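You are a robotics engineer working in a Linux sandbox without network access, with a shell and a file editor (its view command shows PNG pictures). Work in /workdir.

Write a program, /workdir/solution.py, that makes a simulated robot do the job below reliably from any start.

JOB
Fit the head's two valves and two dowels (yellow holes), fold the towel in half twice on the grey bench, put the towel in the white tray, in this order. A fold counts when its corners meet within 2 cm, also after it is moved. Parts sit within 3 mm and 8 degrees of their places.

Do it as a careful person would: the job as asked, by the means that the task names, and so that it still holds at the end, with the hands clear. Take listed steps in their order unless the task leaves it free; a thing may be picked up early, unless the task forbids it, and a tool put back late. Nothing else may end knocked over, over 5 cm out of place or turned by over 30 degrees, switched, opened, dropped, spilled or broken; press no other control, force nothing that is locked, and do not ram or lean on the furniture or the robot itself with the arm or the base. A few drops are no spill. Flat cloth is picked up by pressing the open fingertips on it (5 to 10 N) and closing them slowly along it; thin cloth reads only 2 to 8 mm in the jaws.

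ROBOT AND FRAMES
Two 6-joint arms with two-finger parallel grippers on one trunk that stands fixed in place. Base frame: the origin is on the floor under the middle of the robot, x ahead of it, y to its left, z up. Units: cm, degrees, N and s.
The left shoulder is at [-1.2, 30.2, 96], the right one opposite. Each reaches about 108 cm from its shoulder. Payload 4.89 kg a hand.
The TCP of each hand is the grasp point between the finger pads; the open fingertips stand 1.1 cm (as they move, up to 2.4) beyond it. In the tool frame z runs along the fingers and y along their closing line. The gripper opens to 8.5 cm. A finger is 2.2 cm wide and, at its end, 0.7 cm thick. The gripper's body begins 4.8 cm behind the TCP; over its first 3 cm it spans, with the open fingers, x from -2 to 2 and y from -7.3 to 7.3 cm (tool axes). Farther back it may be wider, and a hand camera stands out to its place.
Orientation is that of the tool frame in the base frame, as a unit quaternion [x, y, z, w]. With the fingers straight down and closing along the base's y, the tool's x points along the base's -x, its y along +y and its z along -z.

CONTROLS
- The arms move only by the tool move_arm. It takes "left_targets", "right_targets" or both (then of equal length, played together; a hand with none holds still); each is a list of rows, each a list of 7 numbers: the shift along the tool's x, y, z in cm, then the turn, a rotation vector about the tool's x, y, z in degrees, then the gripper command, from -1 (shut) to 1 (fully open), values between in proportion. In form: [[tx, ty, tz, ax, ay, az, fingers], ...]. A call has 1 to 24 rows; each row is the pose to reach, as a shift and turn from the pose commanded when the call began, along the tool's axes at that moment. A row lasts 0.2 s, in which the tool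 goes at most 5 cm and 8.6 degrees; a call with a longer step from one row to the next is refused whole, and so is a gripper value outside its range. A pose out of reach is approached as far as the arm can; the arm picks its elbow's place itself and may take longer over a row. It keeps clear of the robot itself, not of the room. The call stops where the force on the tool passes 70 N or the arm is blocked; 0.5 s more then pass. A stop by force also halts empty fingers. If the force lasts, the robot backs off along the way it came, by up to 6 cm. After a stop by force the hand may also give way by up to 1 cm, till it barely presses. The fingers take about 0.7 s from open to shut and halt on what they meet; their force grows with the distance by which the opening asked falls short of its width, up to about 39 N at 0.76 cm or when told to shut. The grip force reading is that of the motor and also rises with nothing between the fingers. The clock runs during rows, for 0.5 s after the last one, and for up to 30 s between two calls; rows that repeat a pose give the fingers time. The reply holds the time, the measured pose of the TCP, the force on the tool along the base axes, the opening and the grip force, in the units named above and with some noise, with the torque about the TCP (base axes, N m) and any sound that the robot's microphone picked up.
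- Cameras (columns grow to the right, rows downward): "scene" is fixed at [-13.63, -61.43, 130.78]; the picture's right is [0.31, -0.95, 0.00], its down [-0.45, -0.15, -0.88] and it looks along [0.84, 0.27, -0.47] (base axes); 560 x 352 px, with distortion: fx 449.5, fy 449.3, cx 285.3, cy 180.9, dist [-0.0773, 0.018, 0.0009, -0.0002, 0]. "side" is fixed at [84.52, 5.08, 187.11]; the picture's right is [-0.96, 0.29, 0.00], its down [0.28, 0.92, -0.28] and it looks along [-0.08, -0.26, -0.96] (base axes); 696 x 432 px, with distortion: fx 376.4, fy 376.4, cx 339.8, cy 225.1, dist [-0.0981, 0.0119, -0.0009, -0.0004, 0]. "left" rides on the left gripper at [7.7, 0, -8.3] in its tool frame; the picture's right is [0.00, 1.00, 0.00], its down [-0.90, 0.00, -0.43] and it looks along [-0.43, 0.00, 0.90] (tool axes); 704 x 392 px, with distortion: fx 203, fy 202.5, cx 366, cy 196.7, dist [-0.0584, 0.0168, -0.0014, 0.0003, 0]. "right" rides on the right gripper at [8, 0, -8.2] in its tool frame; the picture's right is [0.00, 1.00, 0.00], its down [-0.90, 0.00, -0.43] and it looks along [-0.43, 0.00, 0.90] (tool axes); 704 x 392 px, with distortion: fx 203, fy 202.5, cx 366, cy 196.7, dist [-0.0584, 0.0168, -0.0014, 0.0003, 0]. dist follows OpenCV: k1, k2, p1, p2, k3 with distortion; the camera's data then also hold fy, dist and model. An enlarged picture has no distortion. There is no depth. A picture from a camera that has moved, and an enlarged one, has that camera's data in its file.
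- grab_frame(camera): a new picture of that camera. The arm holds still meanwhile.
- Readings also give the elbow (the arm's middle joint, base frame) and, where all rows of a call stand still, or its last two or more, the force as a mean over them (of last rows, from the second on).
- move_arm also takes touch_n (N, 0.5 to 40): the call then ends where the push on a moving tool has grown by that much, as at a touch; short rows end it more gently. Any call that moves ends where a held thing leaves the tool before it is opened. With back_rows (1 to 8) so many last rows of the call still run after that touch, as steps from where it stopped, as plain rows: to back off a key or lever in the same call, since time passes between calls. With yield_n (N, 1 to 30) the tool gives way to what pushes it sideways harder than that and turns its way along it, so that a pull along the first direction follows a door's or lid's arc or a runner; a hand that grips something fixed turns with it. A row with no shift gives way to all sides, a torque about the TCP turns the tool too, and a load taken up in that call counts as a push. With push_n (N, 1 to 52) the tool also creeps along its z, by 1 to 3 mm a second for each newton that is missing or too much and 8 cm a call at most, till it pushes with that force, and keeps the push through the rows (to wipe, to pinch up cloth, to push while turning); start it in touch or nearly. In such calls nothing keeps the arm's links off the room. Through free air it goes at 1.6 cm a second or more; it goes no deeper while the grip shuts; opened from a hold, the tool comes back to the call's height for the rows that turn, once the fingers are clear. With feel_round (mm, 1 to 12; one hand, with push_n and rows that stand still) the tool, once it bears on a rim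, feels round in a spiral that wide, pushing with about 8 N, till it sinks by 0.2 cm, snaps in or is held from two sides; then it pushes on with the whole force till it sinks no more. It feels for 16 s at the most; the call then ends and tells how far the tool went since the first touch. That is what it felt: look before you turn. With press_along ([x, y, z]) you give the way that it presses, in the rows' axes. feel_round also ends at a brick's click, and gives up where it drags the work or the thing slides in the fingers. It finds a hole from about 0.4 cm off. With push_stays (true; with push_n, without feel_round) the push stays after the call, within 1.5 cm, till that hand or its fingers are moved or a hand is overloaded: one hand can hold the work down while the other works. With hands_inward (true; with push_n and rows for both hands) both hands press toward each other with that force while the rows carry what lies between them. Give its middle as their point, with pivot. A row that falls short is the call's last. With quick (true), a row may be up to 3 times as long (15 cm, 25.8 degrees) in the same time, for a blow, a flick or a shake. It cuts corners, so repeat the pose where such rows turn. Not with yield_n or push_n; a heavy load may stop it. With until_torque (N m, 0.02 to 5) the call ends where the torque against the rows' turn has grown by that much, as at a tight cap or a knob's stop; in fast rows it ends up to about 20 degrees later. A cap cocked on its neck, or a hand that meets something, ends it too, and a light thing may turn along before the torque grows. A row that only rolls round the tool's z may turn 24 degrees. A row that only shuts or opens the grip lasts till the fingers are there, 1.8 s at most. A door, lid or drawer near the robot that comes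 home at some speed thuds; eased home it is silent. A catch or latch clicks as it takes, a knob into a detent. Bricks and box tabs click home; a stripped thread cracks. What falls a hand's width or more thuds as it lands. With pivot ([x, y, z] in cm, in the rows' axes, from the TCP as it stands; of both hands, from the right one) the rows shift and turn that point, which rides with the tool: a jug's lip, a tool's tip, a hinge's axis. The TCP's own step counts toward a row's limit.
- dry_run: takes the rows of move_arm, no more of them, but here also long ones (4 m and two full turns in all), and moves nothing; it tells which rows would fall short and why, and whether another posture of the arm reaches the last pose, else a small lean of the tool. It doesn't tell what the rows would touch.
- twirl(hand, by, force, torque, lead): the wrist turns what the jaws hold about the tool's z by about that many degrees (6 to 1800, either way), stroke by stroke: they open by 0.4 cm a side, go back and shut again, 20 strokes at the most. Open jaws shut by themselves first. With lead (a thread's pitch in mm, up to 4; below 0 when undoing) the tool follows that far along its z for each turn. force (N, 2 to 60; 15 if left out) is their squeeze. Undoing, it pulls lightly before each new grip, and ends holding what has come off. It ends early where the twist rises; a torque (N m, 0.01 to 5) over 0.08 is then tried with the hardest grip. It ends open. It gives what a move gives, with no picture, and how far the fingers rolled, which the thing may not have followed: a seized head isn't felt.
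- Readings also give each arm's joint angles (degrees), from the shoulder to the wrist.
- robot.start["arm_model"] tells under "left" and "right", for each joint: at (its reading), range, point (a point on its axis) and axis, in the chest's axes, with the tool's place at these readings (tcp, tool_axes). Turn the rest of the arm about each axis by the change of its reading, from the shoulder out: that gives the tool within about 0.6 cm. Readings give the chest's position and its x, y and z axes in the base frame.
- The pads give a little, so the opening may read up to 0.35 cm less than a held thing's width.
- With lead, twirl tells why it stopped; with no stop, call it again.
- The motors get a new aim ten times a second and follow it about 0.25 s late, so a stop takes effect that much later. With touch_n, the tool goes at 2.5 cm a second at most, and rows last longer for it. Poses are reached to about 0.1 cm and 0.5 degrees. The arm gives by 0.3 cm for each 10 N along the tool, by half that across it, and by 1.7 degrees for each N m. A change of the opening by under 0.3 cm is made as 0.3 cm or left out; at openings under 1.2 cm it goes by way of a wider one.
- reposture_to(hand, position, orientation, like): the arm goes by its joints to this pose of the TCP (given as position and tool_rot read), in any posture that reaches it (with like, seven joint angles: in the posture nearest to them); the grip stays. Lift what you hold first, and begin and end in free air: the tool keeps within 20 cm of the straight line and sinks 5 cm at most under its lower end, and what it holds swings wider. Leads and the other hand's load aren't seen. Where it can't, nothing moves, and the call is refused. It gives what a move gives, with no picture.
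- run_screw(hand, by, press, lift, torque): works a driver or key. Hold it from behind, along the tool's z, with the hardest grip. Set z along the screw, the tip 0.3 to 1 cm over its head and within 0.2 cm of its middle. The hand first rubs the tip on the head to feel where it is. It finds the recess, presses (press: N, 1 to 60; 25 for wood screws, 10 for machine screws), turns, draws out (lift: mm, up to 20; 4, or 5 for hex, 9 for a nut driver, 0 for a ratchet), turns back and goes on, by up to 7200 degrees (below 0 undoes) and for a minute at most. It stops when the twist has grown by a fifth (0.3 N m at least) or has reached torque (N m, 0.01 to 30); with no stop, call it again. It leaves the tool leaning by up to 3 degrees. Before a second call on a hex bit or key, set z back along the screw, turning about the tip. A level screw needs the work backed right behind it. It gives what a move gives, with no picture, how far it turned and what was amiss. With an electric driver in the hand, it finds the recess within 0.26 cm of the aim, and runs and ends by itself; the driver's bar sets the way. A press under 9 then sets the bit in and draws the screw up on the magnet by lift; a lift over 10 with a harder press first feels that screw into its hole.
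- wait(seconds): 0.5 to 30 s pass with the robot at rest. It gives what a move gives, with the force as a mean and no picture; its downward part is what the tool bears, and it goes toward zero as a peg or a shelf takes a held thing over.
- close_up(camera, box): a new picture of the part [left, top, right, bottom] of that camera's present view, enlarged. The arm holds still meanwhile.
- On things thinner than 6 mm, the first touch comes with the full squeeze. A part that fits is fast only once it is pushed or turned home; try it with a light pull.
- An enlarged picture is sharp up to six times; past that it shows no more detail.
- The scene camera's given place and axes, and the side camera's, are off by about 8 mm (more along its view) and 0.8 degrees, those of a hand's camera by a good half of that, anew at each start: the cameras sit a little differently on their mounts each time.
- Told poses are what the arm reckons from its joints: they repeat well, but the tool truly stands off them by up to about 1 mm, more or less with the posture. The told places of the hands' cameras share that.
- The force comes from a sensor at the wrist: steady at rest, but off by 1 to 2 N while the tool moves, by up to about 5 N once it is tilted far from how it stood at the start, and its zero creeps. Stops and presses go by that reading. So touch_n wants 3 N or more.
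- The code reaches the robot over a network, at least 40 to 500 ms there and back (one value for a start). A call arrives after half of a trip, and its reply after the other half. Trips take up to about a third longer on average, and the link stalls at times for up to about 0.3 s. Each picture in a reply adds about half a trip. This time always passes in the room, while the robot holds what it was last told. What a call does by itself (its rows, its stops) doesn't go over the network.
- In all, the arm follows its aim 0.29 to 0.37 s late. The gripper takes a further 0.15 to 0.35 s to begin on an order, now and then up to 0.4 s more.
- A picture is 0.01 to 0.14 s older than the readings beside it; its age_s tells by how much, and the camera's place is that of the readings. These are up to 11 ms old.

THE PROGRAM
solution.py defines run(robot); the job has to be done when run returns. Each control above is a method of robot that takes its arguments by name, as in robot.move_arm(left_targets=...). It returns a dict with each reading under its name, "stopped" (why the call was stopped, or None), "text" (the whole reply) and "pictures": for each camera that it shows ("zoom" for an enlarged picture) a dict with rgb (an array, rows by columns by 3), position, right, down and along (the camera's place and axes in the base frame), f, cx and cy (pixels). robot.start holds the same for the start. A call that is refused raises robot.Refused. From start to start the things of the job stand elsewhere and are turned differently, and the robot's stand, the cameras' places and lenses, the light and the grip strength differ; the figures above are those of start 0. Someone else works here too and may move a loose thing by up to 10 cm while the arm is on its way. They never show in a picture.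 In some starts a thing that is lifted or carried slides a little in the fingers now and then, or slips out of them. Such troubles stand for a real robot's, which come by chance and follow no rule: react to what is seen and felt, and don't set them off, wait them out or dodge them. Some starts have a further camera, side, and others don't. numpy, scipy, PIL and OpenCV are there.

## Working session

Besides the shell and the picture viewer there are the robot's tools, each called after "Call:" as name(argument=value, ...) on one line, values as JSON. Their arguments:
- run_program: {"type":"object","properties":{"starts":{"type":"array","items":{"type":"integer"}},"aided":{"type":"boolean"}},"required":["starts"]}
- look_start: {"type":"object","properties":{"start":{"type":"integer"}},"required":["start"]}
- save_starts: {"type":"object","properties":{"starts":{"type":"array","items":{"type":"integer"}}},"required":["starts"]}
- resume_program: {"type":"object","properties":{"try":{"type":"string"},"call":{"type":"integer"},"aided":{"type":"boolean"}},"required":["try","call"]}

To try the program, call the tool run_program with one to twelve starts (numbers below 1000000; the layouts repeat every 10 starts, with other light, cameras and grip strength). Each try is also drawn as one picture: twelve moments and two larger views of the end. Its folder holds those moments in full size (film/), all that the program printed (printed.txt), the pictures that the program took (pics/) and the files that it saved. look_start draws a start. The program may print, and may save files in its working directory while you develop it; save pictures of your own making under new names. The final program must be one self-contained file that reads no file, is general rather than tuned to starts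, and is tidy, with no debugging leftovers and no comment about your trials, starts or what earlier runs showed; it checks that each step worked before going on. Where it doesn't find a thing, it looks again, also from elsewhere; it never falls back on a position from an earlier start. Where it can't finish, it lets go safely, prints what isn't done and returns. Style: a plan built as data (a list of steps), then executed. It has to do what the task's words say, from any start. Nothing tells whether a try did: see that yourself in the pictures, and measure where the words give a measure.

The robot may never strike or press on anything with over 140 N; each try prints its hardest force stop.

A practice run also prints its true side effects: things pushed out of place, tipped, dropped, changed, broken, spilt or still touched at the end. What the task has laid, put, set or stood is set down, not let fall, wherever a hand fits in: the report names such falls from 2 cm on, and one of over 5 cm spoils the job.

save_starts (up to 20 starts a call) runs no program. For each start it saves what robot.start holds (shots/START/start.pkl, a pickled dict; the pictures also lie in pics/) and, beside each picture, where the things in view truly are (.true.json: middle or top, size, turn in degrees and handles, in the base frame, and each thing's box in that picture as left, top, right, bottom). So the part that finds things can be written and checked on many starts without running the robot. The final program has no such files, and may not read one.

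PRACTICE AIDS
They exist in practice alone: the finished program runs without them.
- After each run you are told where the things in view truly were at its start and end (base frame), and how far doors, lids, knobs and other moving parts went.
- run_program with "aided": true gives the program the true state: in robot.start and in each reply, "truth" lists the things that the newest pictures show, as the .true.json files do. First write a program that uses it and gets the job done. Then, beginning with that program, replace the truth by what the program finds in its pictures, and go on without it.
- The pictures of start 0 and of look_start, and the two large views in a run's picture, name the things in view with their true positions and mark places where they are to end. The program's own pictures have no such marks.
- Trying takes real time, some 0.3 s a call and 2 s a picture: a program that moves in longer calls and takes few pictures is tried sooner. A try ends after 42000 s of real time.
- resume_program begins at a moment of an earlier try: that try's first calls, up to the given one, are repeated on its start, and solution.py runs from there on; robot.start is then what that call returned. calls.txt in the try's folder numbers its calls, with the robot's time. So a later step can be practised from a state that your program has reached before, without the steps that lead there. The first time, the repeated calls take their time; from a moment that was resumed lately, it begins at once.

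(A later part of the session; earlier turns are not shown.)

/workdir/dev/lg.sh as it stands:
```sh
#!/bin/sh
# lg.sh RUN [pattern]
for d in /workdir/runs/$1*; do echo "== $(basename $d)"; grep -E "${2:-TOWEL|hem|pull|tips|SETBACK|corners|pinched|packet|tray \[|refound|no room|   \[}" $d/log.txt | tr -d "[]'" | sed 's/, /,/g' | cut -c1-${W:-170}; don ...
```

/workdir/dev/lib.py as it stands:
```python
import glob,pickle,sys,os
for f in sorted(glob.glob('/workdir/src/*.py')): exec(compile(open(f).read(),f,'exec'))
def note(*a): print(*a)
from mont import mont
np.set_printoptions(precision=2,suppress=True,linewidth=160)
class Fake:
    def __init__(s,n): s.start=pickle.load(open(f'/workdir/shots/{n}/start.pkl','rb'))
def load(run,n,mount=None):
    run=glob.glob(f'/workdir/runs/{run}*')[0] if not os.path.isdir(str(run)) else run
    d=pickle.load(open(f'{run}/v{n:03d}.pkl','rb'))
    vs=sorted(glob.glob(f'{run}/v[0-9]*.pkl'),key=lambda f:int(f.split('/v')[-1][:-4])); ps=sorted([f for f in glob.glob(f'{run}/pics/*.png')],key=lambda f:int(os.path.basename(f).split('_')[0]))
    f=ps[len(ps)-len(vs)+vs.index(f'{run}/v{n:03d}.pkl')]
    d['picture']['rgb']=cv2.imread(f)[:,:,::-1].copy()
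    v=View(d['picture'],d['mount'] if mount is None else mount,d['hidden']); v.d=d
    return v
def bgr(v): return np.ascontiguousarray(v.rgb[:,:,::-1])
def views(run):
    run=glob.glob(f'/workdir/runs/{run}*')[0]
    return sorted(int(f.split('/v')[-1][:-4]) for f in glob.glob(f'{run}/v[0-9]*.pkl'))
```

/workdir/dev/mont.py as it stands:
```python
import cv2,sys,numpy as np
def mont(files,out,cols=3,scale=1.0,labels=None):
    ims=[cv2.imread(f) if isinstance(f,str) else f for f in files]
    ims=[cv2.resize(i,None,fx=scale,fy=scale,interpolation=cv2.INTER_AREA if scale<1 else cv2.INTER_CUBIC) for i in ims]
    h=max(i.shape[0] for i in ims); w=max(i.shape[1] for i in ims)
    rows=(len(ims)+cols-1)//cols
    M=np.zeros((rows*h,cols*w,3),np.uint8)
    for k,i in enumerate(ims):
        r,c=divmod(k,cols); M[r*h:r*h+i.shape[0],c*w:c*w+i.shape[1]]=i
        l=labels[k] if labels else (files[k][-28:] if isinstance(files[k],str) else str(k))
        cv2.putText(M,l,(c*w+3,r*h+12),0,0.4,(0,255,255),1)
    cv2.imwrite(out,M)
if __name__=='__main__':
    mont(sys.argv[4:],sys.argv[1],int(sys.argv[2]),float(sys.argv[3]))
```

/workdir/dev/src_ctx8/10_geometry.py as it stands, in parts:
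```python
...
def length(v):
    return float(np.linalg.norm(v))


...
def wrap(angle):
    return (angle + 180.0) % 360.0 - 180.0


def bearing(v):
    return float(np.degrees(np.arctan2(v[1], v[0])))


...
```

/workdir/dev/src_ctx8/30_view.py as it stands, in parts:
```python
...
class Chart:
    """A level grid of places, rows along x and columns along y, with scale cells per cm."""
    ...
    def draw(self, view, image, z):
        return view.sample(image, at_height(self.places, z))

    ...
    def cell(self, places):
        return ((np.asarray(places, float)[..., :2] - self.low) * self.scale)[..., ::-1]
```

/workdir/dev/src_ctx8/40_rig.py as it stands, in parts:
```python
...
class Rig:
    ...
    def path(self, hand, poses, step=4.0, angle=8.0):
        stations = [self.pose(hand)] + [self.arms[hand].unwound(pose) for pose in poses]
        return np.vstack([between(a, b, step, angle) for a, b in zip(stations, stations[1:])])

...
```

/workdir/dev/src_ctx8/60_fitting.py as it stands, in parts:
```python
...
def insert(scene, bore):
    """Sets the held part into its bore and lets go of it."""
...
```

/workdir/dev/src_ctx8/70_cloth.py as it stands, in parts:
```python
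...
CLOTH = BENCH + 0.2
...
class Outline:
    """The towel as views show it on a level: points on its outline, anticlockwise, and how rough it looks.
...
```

```bash
cd /workdir && python3 - <<'E'
import sys; sys.path.insert(0,'dev')
from lib import *
ims=[]
for run in ('079_start65','079_start61','079_start67'):
    L=[l for l in open(f'runs/{run}/log.txt') if ' packet ' in l]; n=int(L[-1].split()[0])
    ns=[k for k in views(run) if k<=n][-3:]; vs=[load(run,k) for k in ns]
    o=Outline(vs,CLOTH+0.8); ch=Chart(o.middle[:2]-14,o.middle[:2]+14,12)
    for v in vs:
        im=np.ascontiguousarray(np.clip(ch.draw(v,v.rgb.astype(np.float32),CLOTH+0.8),0,255).astype(np.uint8)[:,:,::-1])
        im=(255*(im/255.)**0.7).astype(np.uint8)
        cv2.polylines(im,[ch.cell(o.points).astype(np.int32)],True,(0,0,255)); ims.append(im)
mont(ims,'/tmp/m.png',3,1.0,['']*9)
E
```

```text
(no output)
```

View /tmp/m.png

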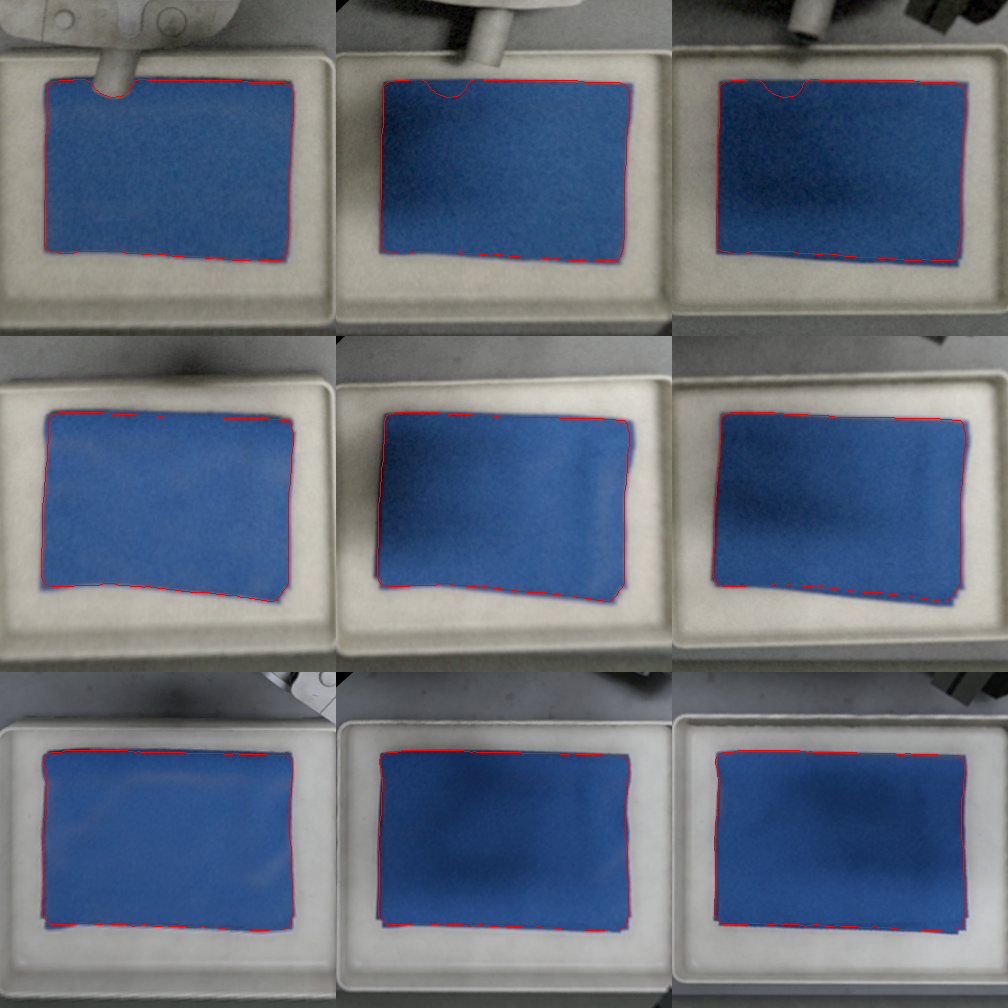

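```bash
cd /workdir && W=200 dev/lg.sh 079_start60 "TOWEL|packet|SETB|taken|tips|drawn|ahead|STEP|corners" | sed -n '/STEP fold the towel in half$/,/STEP spread/p' | head -24; for r in 60 65 67; do W=160 dev/lg.sh 079_start$r "." | grep -B7 "has lost" | grep -v still; done
```

```text
463 1069s STEP fold the towel in half
463 1069s corners 0.75 67.36,-19.31,67,5.5,98.03,-17.63,130,2.0,99.12,-13.17,-171,2.0,100.83,3.33,-162,2.0,63.95,9.03,-54,27.75
483 1136s taken right,0.0,0.0,-1.3,0.2 left,3.3,-0.5,4.8,0.25
  TOWEL taken 89.3,-27.3,73.1,95.2,-0.2,73.1,58.3,6.4,73.1,55.7,-19.5,74.0 0.86 74.7
489 1157s ahead -7.94
494 1178s ahead -7.32
499 1198s ahead -6.45
504 1219s ahead -7.13
504 1219s SETBACK Setback("the towels lower edge does not lie where it should") 
  TOWEL hanging 65.2,-22.5,76.4,65.4,5.8,75.1,65.0,8.8,115.4,65.4,-21.0,117.8 0.04 117.8
  TOWEL  54.5,-22.3,71.1,55.8,5.9,68.9,68.8,8.7,106.7,69.3,-20.8,108.8 0.34 108.8
  TOWEL  62.9,-22.8,74.4,61.0,5.4,73.2,70.2,8.7,107.9,70.9,-20.8,109.9 0.24 109.9
520 1256s STEP fold the towel in half
520 1256s SETBACK Undone(the towel has to be laid out anew) 
521 1258s STEP spread the towel
575 1380s STEP fold the towel in half
575 1380s corners 0.84 66.14,-22.44,48,32.75,100.06,-20.35,138,2.0,99.18,9.49,-132,34.0,64.03,7.0,-44,32.25
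593 1442s taken right,1.7,-1.0,2.9,0.2 left,3.4,0.5,6.4,0.2
  TOWEL taken 82.7,-20.3,73.3,85.7,8.1,73.4,55.7,8.2,74.2,55.3,-20.6,74.5 0.83 75.5
599 1462s ahead -2.95
603 1470s tips 60.84,8.06,73.2,61.35,-21.85,73.2
  TOWEL  61.3,-21.4,74.1,60.8,7.7,73.1,65.2,8.2,81.0,64.8,-20.6,81.3 0.49 81.3
606 1475s drawn 0.33
  TOWEL  60.6,-21.6,74.0,60.4,7.6,73.1,61.2,7.5,75.5,61.3,-21.3,75.8 0.52 75.8
270 559s promise 16.25
270 559s spots {right: 93.8,-6.14,73.2,288.58,left: 79.86,5.74,73.2,172.36} {right: 93.8,-6.14,73.2,3.96,19.6,78.58,left: 79.86,5.74,73.2,29.73,-3.99,-7.64}
277 582s pressed right,73.55,0.3,-1.7,6.1 left,73.72,-0.1,0.3,6.1
278 590s pinched right,73.5,-0.9,-1.0,7.1,0.11 left,73.66,-0.4,1.2,8.1,0.25
   279 stopped in row 8 (right hand): the held thing left the tool; the commanded pose is now the measured one {}
279 593s at 87.08,-0.06,79.94,49.8,17.91 right,9.0,3.0,99.0,0.0 left,54.0,-4.0,-28.0,0.25
279 593s SETBACK Setback(the right hand has lost the towel) 
500 1094s spots {right: 82.97,-6.85,73.2,-86.36,left: 95.88,7.28,73.2,2.97} None
500 1094s spots {right: 95.88,7.28,73.2,2.97} {right: 95.88,7.28,73.2,25.17,16.32,32.97}
505 1109s pressed right,73.63,-1.8,-0.5,6.6
506 1117s pinched right,73.6,-0.1,-0.1,7.9,0.9
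   507 stopped in row 5 (right hand): the held thing left the tool; the commanded pose is now the measured one {}
507 1119s at 96.26,7.5,77.45,0.0,0.0 right,30.0,4.0,46.0,0.0
507 1119s SETBACK Setback(the right hand has lost the towel) 
335 720s promise 13.82
335 720s spots {right: 93.73,-4.01,73.2,308.94,left: 76.17,3.21,73.2,199.98} {right: 93.73,-4.01,73.2,14.0,-5.39,158.94,left: 76.17,3.21,73.2,24.62,-4.35,-10.02
342 744s pressed right,73.44,0.2,0.0,6.5 left,73.68,2.1,2.3,9.2
343 751s pinched right,73.42,1.1,1.3,7.3,0.29 left,73.64,3.1,1.3,10.9,0.21
   344 stopped in row 7 (left hand): the held thing left the tool; the commanded pose is now the measured one {}
344 754s at 85.22,-0.43,79.52,67.59,18.82 right,14.0,2.0,158.0,0.29 left,42.0,0.0,-23.0,0.0
344 754s SETBACK Setback(the left hand has lost the towel) 
```

```bash
cd /workdir && cat src/30_view.py src/50_head.py src/52_boxes.py; sed -n 60,115p src/10_geometry.py
```

```text
# ---------------------------------------------------------------- pictures

class View:
    """A picture with its camera; mount is the camera's shift and turn from its told place."""

    def __init__(self, picture, mount=np.zeros(6), hidden=()):
        self.picture, self.hidden = picture, hidden
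        self.rgb = np.asarray(picture["rgb"])
        left, _, right = np.linalg.svd(np.array([picture[k] for k in ("right", "down", "along")]).T)
        self.place = np.asarray(picture["position"]) + left @ right @ mount[:3]
        self.axes = left @ right @ turn(mount[3:])
        self.focal = np.array([picture["f"], picture.get("fy") or picture["f"]])
        self.centre = np.array([picture["cx"], picture["cy"]])
        self.dist = np.zeros(5) if picture.get("dist") is None else np.asarray(picture["dist"], float)

    def project(self, points):
        local = (np.asarray(points, float) - self.place) @ self.axes
        depth = np.maximum(local[..., 2], 1e-3)
        x, y = np.clip(local[..., 0] / depth, -9, 9), np.clip(local[..., 1] / depth, -9, 9)
        k1, k2, p1, p2, k3 = self.dist
        r2 = x * x + y * y
        radial = 1 + r2 * (k1 + r2 * (k2 + r2 * k3))
        bent = [x * radial + 2 * p1 * x * y + p2 * (r2 + 2 * x * x),
                y * radial + p1 * (r2 + 2 * y * y) + 2 * p2 * x * y]
        return np.stack(bent, axis=-1) * self.focal + self.centre

    def rays(self, pixels):
        plain = (np.asarray(pixels, float).reshape(-1, 1, 2) - self.centre) / self.focal
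        plain = cv2.undistortPoints(plain, np.eye(3), self.dist)[:, 0]
        return at_height(plain, 1.0) @ self.axes.T

    def on_level(self, pixels, z):
        rays = self.rays(pixels)
        return self.place + rays * ((z - self.place[2]) / rays[:, 2:])

    def sample(self, image, points):
        """The image's values where the points show; zero outside of it."""
        pixels = self.project(points).astype(np.float32)
        grid = pixels.reshape(-1, pixels.shape[-2], 2)
        values = cv2.remap(image, grid[..., 0], grid[..., 1], cv2.INTER_LINEAR)
        return values.reshape(pixels.shape[:-1] + image.shape[2:])

    def smooth(self, sigma):
        return cv2.GaussianBlur(self.rgb.astype(np.float32), (0, 0), sigma)

    def open_part(self):
        """An image that is 1 where the robot is not in the way."""
        mask = np.ones(self.rgb.shape[:2], np.float32)
        for corners in self.hidden:
            if ((corners - self.place) @ self.axes[:, 2]).min() > 0.3:
                pixels = np.clip(self.project(corners), -5000, 5000).astype(np.int32)
                cv2.fillConvexPoly(mask, cv2.convexHull(pixels), 0.0)
        return mask


class Chart:
    """A level grid of places, rows along x and columns along y, with scale cells per cm."""

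    def __init__(self, low, high, scale):
        self.low, self.scale = np.asarray(low[:2], float), scale
        xs, ys = (np.arange(low[k], high[k], 1 / scale) for k in (0, 1))
        self.places = np.stack(np.meshgrid(xs, ys, indexing="ij"), axis=-1)

    def draw(self, view, image, z):
        return view.sample(image, at_height(self.places, z))

    def place(self, cells):
        """The places of cells that are given as (column, row)."""
        return self.low + np.asarray(cells, float)[..., ::-1] / self.scale

    def cell(self, places):
        return ((np.asarray(places, float)[..., :2] - self.low) * self.scale)[..., ::-1]


# ---------------------------------------------------------------- finding the head

BENCH = 73.0
DECK = BENCH + 10.03
RING_RADIUS, RING_SPACING = 0.815, 9.08


def circle(centre, radius, count=48):
    """Points on level circles, one row of them for each radius."""
    return centre + np.multiply.outer(radius, np.array([heading(a) for a in np.arange(count) * 360 / count]))


def fit_circle(points):
    """The centre, radius and scatter of points on a level circle."""
    flat = points[:, :2]
    *centre, rest = np.linalg.lstsq(np.c_[2 * flat, np.ones(len(flat))], (flat ** 2).sum(axis=1), rcond=None)[0]
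    radii = np.linalg.norm(flat - centre, axis=1)
    return np.array([*centre, points[0, 2]]), radii.mean(), radii.std()


def outlines(mask, least=1):
    found = cv2.findContours(mask.astype(np.uint8), cv2.RETR_EXTERNAL, cv2.CHAIN_APPROX_NONE)[0]
    return sorted((line[:, 0] for line in found if len(line) >= least), key=cv2.contourArea, reverse=True)


def yellowness(view):
    """How yellow each pixel is, and whether it is as yellow as the rings round the dowel holes."""
    image = view.smooth(0.8)
    yellow = np.minimum(image[..., 0], 1.15 * image[..., 1]) - image[..., 2]
    return yellow, (yellow > 0.36 * image.max(axis=2)) & (yellow > 14)


def yellow_rings(view):
    """The centre and the outer edge's pixels of each yellow ring that shows whole."""
    yellow, mask = yellowness(view)
    rings = []
    for line in outlines(mask, 16):
        hull = cv2.convexHull(line)[:, 0]
        if len(hull) < 6:
            continue
        centre, radius, scatter = fit_circle(view.on_level(hull, DECK))
        if abs(radius - RING_RADIUS) > 0.17 or scatter > 0.06:
            continue
        radii = np.linspace(radius - 0.15, radius + 0.2, 36)
        values = view.sample(yellow, circle(centre, radii))
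        values = values - values[-4:].mean(axis=0)
        inside = np.clip(values / np.maximum(values[:4].mean(axis=0), 1), 0, 1).sum(axis=0)
        edge = centre + circle(np.zeros(3), 1.0) * (radii[0] + 0.01 * (inside - 0.5))[:, None]
        rings.append((centre, view.project(edge)))
    return rings


def ring_pair(rings, slack):
    pairs = [pair for pair in itertools.combinations(rings, 2)
             if abs(length(pair[0][0] - pair[1][0]) - RING_SPACING) < slack]
    return pairs[0] if pairs else None


def fit_rings(views, holes):
    """The places of the two dowel holes and the camera's mount with which the views agree best."""
    seen = [(view.picture, k, edge) for view in views for centre, edge in yellow_rings(view)
            for k, hole in enumerate(holes) if length(centre - hole) < 3.5]
    if min(sum(k == hole for _, k, _ in seen) for hole in (0, 1)) < 4:
        raise Setback("the yellow holes do not show")

    def misfit(values):
        errors = [np.linalg.norm(View(picture, values[4:]).on_level(edge, DECK)[:, :2] - values[2 * k:2 * k + 2], axis=1)
                  - RING_RADIUS for picture, k, edge in seen]
        return np.concatenate([*errors, 0.05 * values[4:], [20 * (length(values[:2] - values[2:4]) - RING_SPACING)]])

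    fit = least_squares(misfit, np.r_[holes[0][:2], holes[1][:2], np.zeros(6)], loss="soft_l1", f_scale=0.03)
    note("calibrated", None, len(seen), fit.x, np.percentile(np.abs(fit.fun), [50, 95]) * 10)
    if np.percentile(np.abs(fit.fun), 95) > 0.2:
        raise Setback("the views of the yellow holes disagree")
    return at_height(fit.x[:4].reshape(2, 2), DECK), fit.x[4:]


class Head:
    """The cylinder head. Its measures are given in the frame of its two yellow holes."""

    BORES = {"big guide": (1.055, -0.985, -4.0), "small guide": (-1.305, 0.905, -4.0),
             "first hole": (-RING_SPACING / 2, 0.0, 0.0), "second hole": (RING_SPACING / 2, 0.0, 0.0)}
    BOLT_HOLES = ((0.25, -5.0, 0.0), (-0.9, 4.9, 0.0))

    def __init__(self, holes):
        self.holes, self.middle = holes, holes.mean(axis=0)
        self.yaw = bearing(holes[1] - holes[0])

    @classmethod
    def seen_in(cls, views, holes):
        """Of the two ways round that the head may lie, the one whose bolt holes are dark."""
        def contrast(head):
            values = [view.sample(view.smooth(1.0)[..., 1], circle(head.place(hole), [0.3, 0.8]))
                      for view in views for hole in cls.BOLT_HOLES]
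            return np.mean([np.log((outer + 10) / (inner + 10)) * (inner > 0) * (outer > 0) for inner, outer in values])

        return max((cls(holes), cls(holes[::-1])), key=contrast)

    def followed(self, view):
        """The head as the view shows it near its known place, or None if it is not there."""
        blur = 0.09 * view.focal[0] / length(self.middle - view.place)
        yellow = cv2.GaussianBlur(yellowness(view)[1].astype(np.float32), (0, 0), blur)

        def moved(values):
            return self.middle + [*values[:2], 0.0] + (self.holes - self.middle) @ turn(10 * values[2] * UP).T

        def overlap(values):
            rings = [view.sample(yellow, circle(hole, RING_RADIUS + np.array([-0.09, 0.09]))) for hole in moved(values)]
            return np.mean([inner - outer for inner, outer in rings]) - 0.1 * length(values)

        values, score = climb(overlap, np.zeros(3), np.full(3, 0.1))
        return Head(moved(values)) if score > 0.17 else None

    def place(self, local):
        return self.middle + turn(self.yaw * UP) @ local

    def mouth(self, bore):
        return self.place(self.BORES[bore])

    def boxes(self):
        return {"head": Box(self.place((-0.25, 0.6, -5.0)), (17.8, 17.5, 10.0), self.yaw - 125.2),
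                "pipe": Box(self.place((7.6, -6.8, -6.0)), (3.4, 4.4, 8.0), self.yaw - 125.2)}


# ---------------------------------------------------------------- finding the block and the tray

BENCH_LOW, BENCH_HIGH = np.array([57.3, -74.5]), np.array([109.6, 16.8])
BLOCK_SIZE, TRAY_SIZE = (14.0, 5.0, 3.6), (28.0, 21.5, 2.8)


def warmth(view):
    """How much redder than the picture's greys each pixel is: wood is warm, the towel is cold."""
    image = view.smooth(0.7) + 3
    ratio = np.log(image[..., 0] / image[..., 2])
    greys = ratio[(np.abs(ratio) < 0.3) & (image[..., 1] > 25)]
    return ratio - np.float32(np.percentile(greys, 30) if len(greys) else 0)


def woodness(view):
    return np.clip((warmth(view) - 0.42) / 0.12, -1, 1) * view.open_part()


def blueness(view):
    return np.clip((-warmth(view) - 0.3) / 0.1, -1, 1) * view.open_part()


def whiteness(view):
    shade, free = np.log(view.smooth(0.7).min(axis=2) + 3), view.open_part()
    chart = Chart(BENCH_LOW, BENCH_HIGH, 1)
    on_bench = chart.draw(view, shade, BENCH)[chart.draw(view, free * (np.abs(warmth(view)) < 0.4), BENCH) > 0.99]
    if len(on_bench) < 50:
        return 0 * free
    return np.clip((shade - np.float32(np.percentile(on_bench, 45)) - 0.25) / 0.1, -1, 1) * free


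def find_box(views, likeness, size):
    """The box of this size on the bench whose outline best encloses what looks like it, or None."""
    marks = [likeness(view) for view in views]
    chart = Chart(BENCH_LOW - 3, BENCH_HIGH - [0, 10], 3)
    drawn = np.array([chart.draw(view, mark, BENCH + size[2]) for view, mark in zip(views, marks)])
    agreed = (drawn.sum(axis=0) > 0.3 * np.abs(drawn).sum(axis=0) + 0.1).astype(np.uint8)
    lines = outlines(cv2.morphologyEx(agreed, cv2.MORPH_OPEN, np.ones((7, 7), np.uint8)))
    if not lines or cv2.contourArea(lines[0]) < 0.3 * size[0] * size[1] * chart.scale ** 2:
        return None
    middle, _, yaw = cv2.minAreaRect(chart.place(lines[0]).astype(np.float32))
    sums = [np.cumsum(np.pad(mark, 1), axis=1) for mark in marks]

    def box(values):
        return Box((*values[:2], BENCH + size[2] / 2), size, values[2])

    def enclosed(values):
        total = 0.0
        for view, running in zip(views, sums):
            hull = cv2.convexHull(view.project(box(values).corners()).astype(np.float32))[:, 0] + [0.5, 1]
            line = np.vstack([np.linspace(a, b, 40) for a, b in zip(hull, np.roll(hull, -1, axis=0))])
            along = ndimage.map_coordinates(running, ((line[1:] + line[:-1]) / 2).T[::-1], order=1, mode="nearest")
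            total += along @ np.diff(line[:, 1])
        return total

    fits = [climb(enclosed, (*middle, yaw + quarter), (0.6, 0.6, 3.0)) for quarter in (0, 90)]
    return box(max(fits, key=lambda fit: fit[1])[0])


def find_tray(views):
    tray = find_box(views, whiteness, TRAY_SIZE)
    for blur in (0.4, 0.15) if tray else ():
        tray, _ = Edges(views, tray.middle, blur, None).fit(
            lambda values: Tray((*values[:2], BENCH + TRAY_SIZE[2] / 2), TRAY_SIZE, values[2]),
            (*tray.middle[:2], tray.yaw), (2 * blur, 2 * blur, 4 * blur))
    return tray


def find_heap(views):
    """A box round all that is blue."""
    chart = Chart(BENCH_LOW, BENCH_HIGH, 2)
    votes = sum(chart.draw(view, blueness(view), BENCH + 1) for view in views)
    lines = outlines(votes > 0.5)
    if not lines:
        raise Setback("the towel is not to be seen")
    middle, size, yaw = cv2.minAreaRect(chart.place(lines[0]).astype(np.float32))
    return Box((*middle, BENCH + 2.0), (*size, 4.0), yaw)


    return cv2.Rodrigues(np.radians(np.asarray(rotation_vector, float)))[0]


def turn_of(matrix):
    return Rotation.from_matrix(matrix).as_rotvec(degrees=True)


def angle_between(a, b):
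    return float(np.degrees(np.arctan2(length(cross(a, b)), np.dot(a, b))))


def at_height(points, z):
    points = np.asarray(points, float)[..., :2]
    return np.concatenate([points, np.full(points.shape[:-1] + (1,), float(z))], axis=-1)


def make_pose(place, lean=(0.0, 0.0), yaw=0.0):
    return np.array([*place, *lean[:2], yaw], float)


def shifted(pose, shift):
    return np.r_[pose[:3] + shift, pose[3:]]


def axes_of(pose):
    return turn([pose[4], -pose[3], 0.0]) @ turn([0.0, 0.0, pose[5]]) @ FINGERS_DOWN


def pose_from(place, axes):
    along = axes[:, 2]
    lean = unit(along[:2]) * np.degrees(np.arctan2(length(along[:2]), -along[2]))
    upright = turn([-lean[1], lean[0], 0.0]) @ axes
    return make_pose(place, lean, bearing(-upright[:, 0]))


def between(start, end, step, angle):
    """The poses after start up to end, at most step cm and angle degrees apart."""
    change = end - start
    count = max(length(change[:3]) / step, 1.2 * length(change[3:]) / angle, 1.0)
    return np.linspace(start, end, int(np.ceil(count)) + 1)[1:]


def climb(score, start, steps, rounds=200):
    """The values near start at which the score is highest, and that score."""
    start, steps = np.asarray(start, float), np.asarray(steps, float)
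    simplex = np.vstack([np.zeros(len(start)), np.eye(len(start))])
    fit = minimize(lambda v: -score(start + v * steps), simplex[0], method="Nelder-Mead",
                   options={"initial_simplex": simplex, "xatol": 0.03, "fatol": np.inf, "maxfev": rounds})
    return start + fit.x * steps, -fit.fun


def tip_retreat(opening):
    """How far the fingertips stand behind their shut place at this opening."""
    return 5.7 - np.sqrt(5.7 ** 2 - (opening / 2 - 0.6) ** 2)
```

```bash
cd /workdir && python3 - <<'E'
import sys; sys.path.insert(0,'dev')
from lib import *
for d in sorted(glob.glob('runs/0[67]*')):
    L=open(d+'/log.txt').read().split('\n')
    for i,l in enumerate(L):
        if l.endswith('STEP fold the towel in half') and 'corners' in L[i+1]:
            cs=eval(L[i+1][L[i+1].index('[['):])
            for a,b in itertools.permutations(cs,2):
                e=np.subtract(b[0],a[0])
                if abs(length(e)-29.4)<1 and abs(wrap(bearing(e)+90))<45 and min(a[2],b[2])>5:
                    print(d[5:],round(length(e)-29.4,2),round(a[1]-bearing(e)-45),round(b[1]-bearing(e)-135),a[2],b[2])
E
```

```text
062_start44 0.29 -6 2 23.25 17.5
067_start47 0.25 0 0 24.0 23.0
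072_start46 -0.5 1 2 25.75 12.75
072_start48 -0.27 -1 -2 32.25 32.0
072_start49 -0.01 -3 0 32.5 33.0
072_start57 0.4 -88 90 33.0 33.5
072_start57 0.04 0 0 33.25 33.75
079_start26 -0.92 3 -4 32.75 33.0
079_start60 -0.86 -16 15 27.75 5.5
079_start60 0.12 -3 -1 32.25 32.75
079_start61 -0.16 -3 0 31.5 31.75
079_start61 -0.14 2 0 32.75 32.5
079_start62 -0.03 -3 1 32.25 32.0
079_start65 -0.5 -98 96 36.0 35.0
079_start65 0.18 -6 1 32.0 32.5
079_start66 -0.16 1 -6 33.5 35.5
079_start67 0.4 -89 90 33.25 33.75
079_start67 -0.39 3 1 34.0 33.25
079_start68 0.23 -4 2 32.0 31.75
079_start69 0.11 -5 2 31.0 31.75
```

```bash
cd /workdir && ls && wc -l src/*.py && cat build.sh
```

```text
__pycache__
build.sh
dev
pics
runs
shots
solution.py
src
start0
   115 src/10_geometry.py
   134 src/20_arm.py
    74 src/30_view.py
   258 src/40_rig.py
   124 src/50_head.py
    79 src/52_boxes.py
   148 src/54_parts.py
   129 src/56_scene.py
   389 src/60_fitting.py
   117 src/70_cloth.py
   250 src/80_folding.py
   414 src/84_towel.py
    61 src/90_plan.py
  2292 total
#!/bin/sh
# build.sh        -> final program;  build.sh eN -> experiment with hooks
cd /workdir
if [ -z "$1" ]; then cat src/*.py > solution.py; else cat src/*.py dev/dbg.py dev/common.py dev/$1.py > solution.py; fi
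python3 -m py_compile solution.py
```

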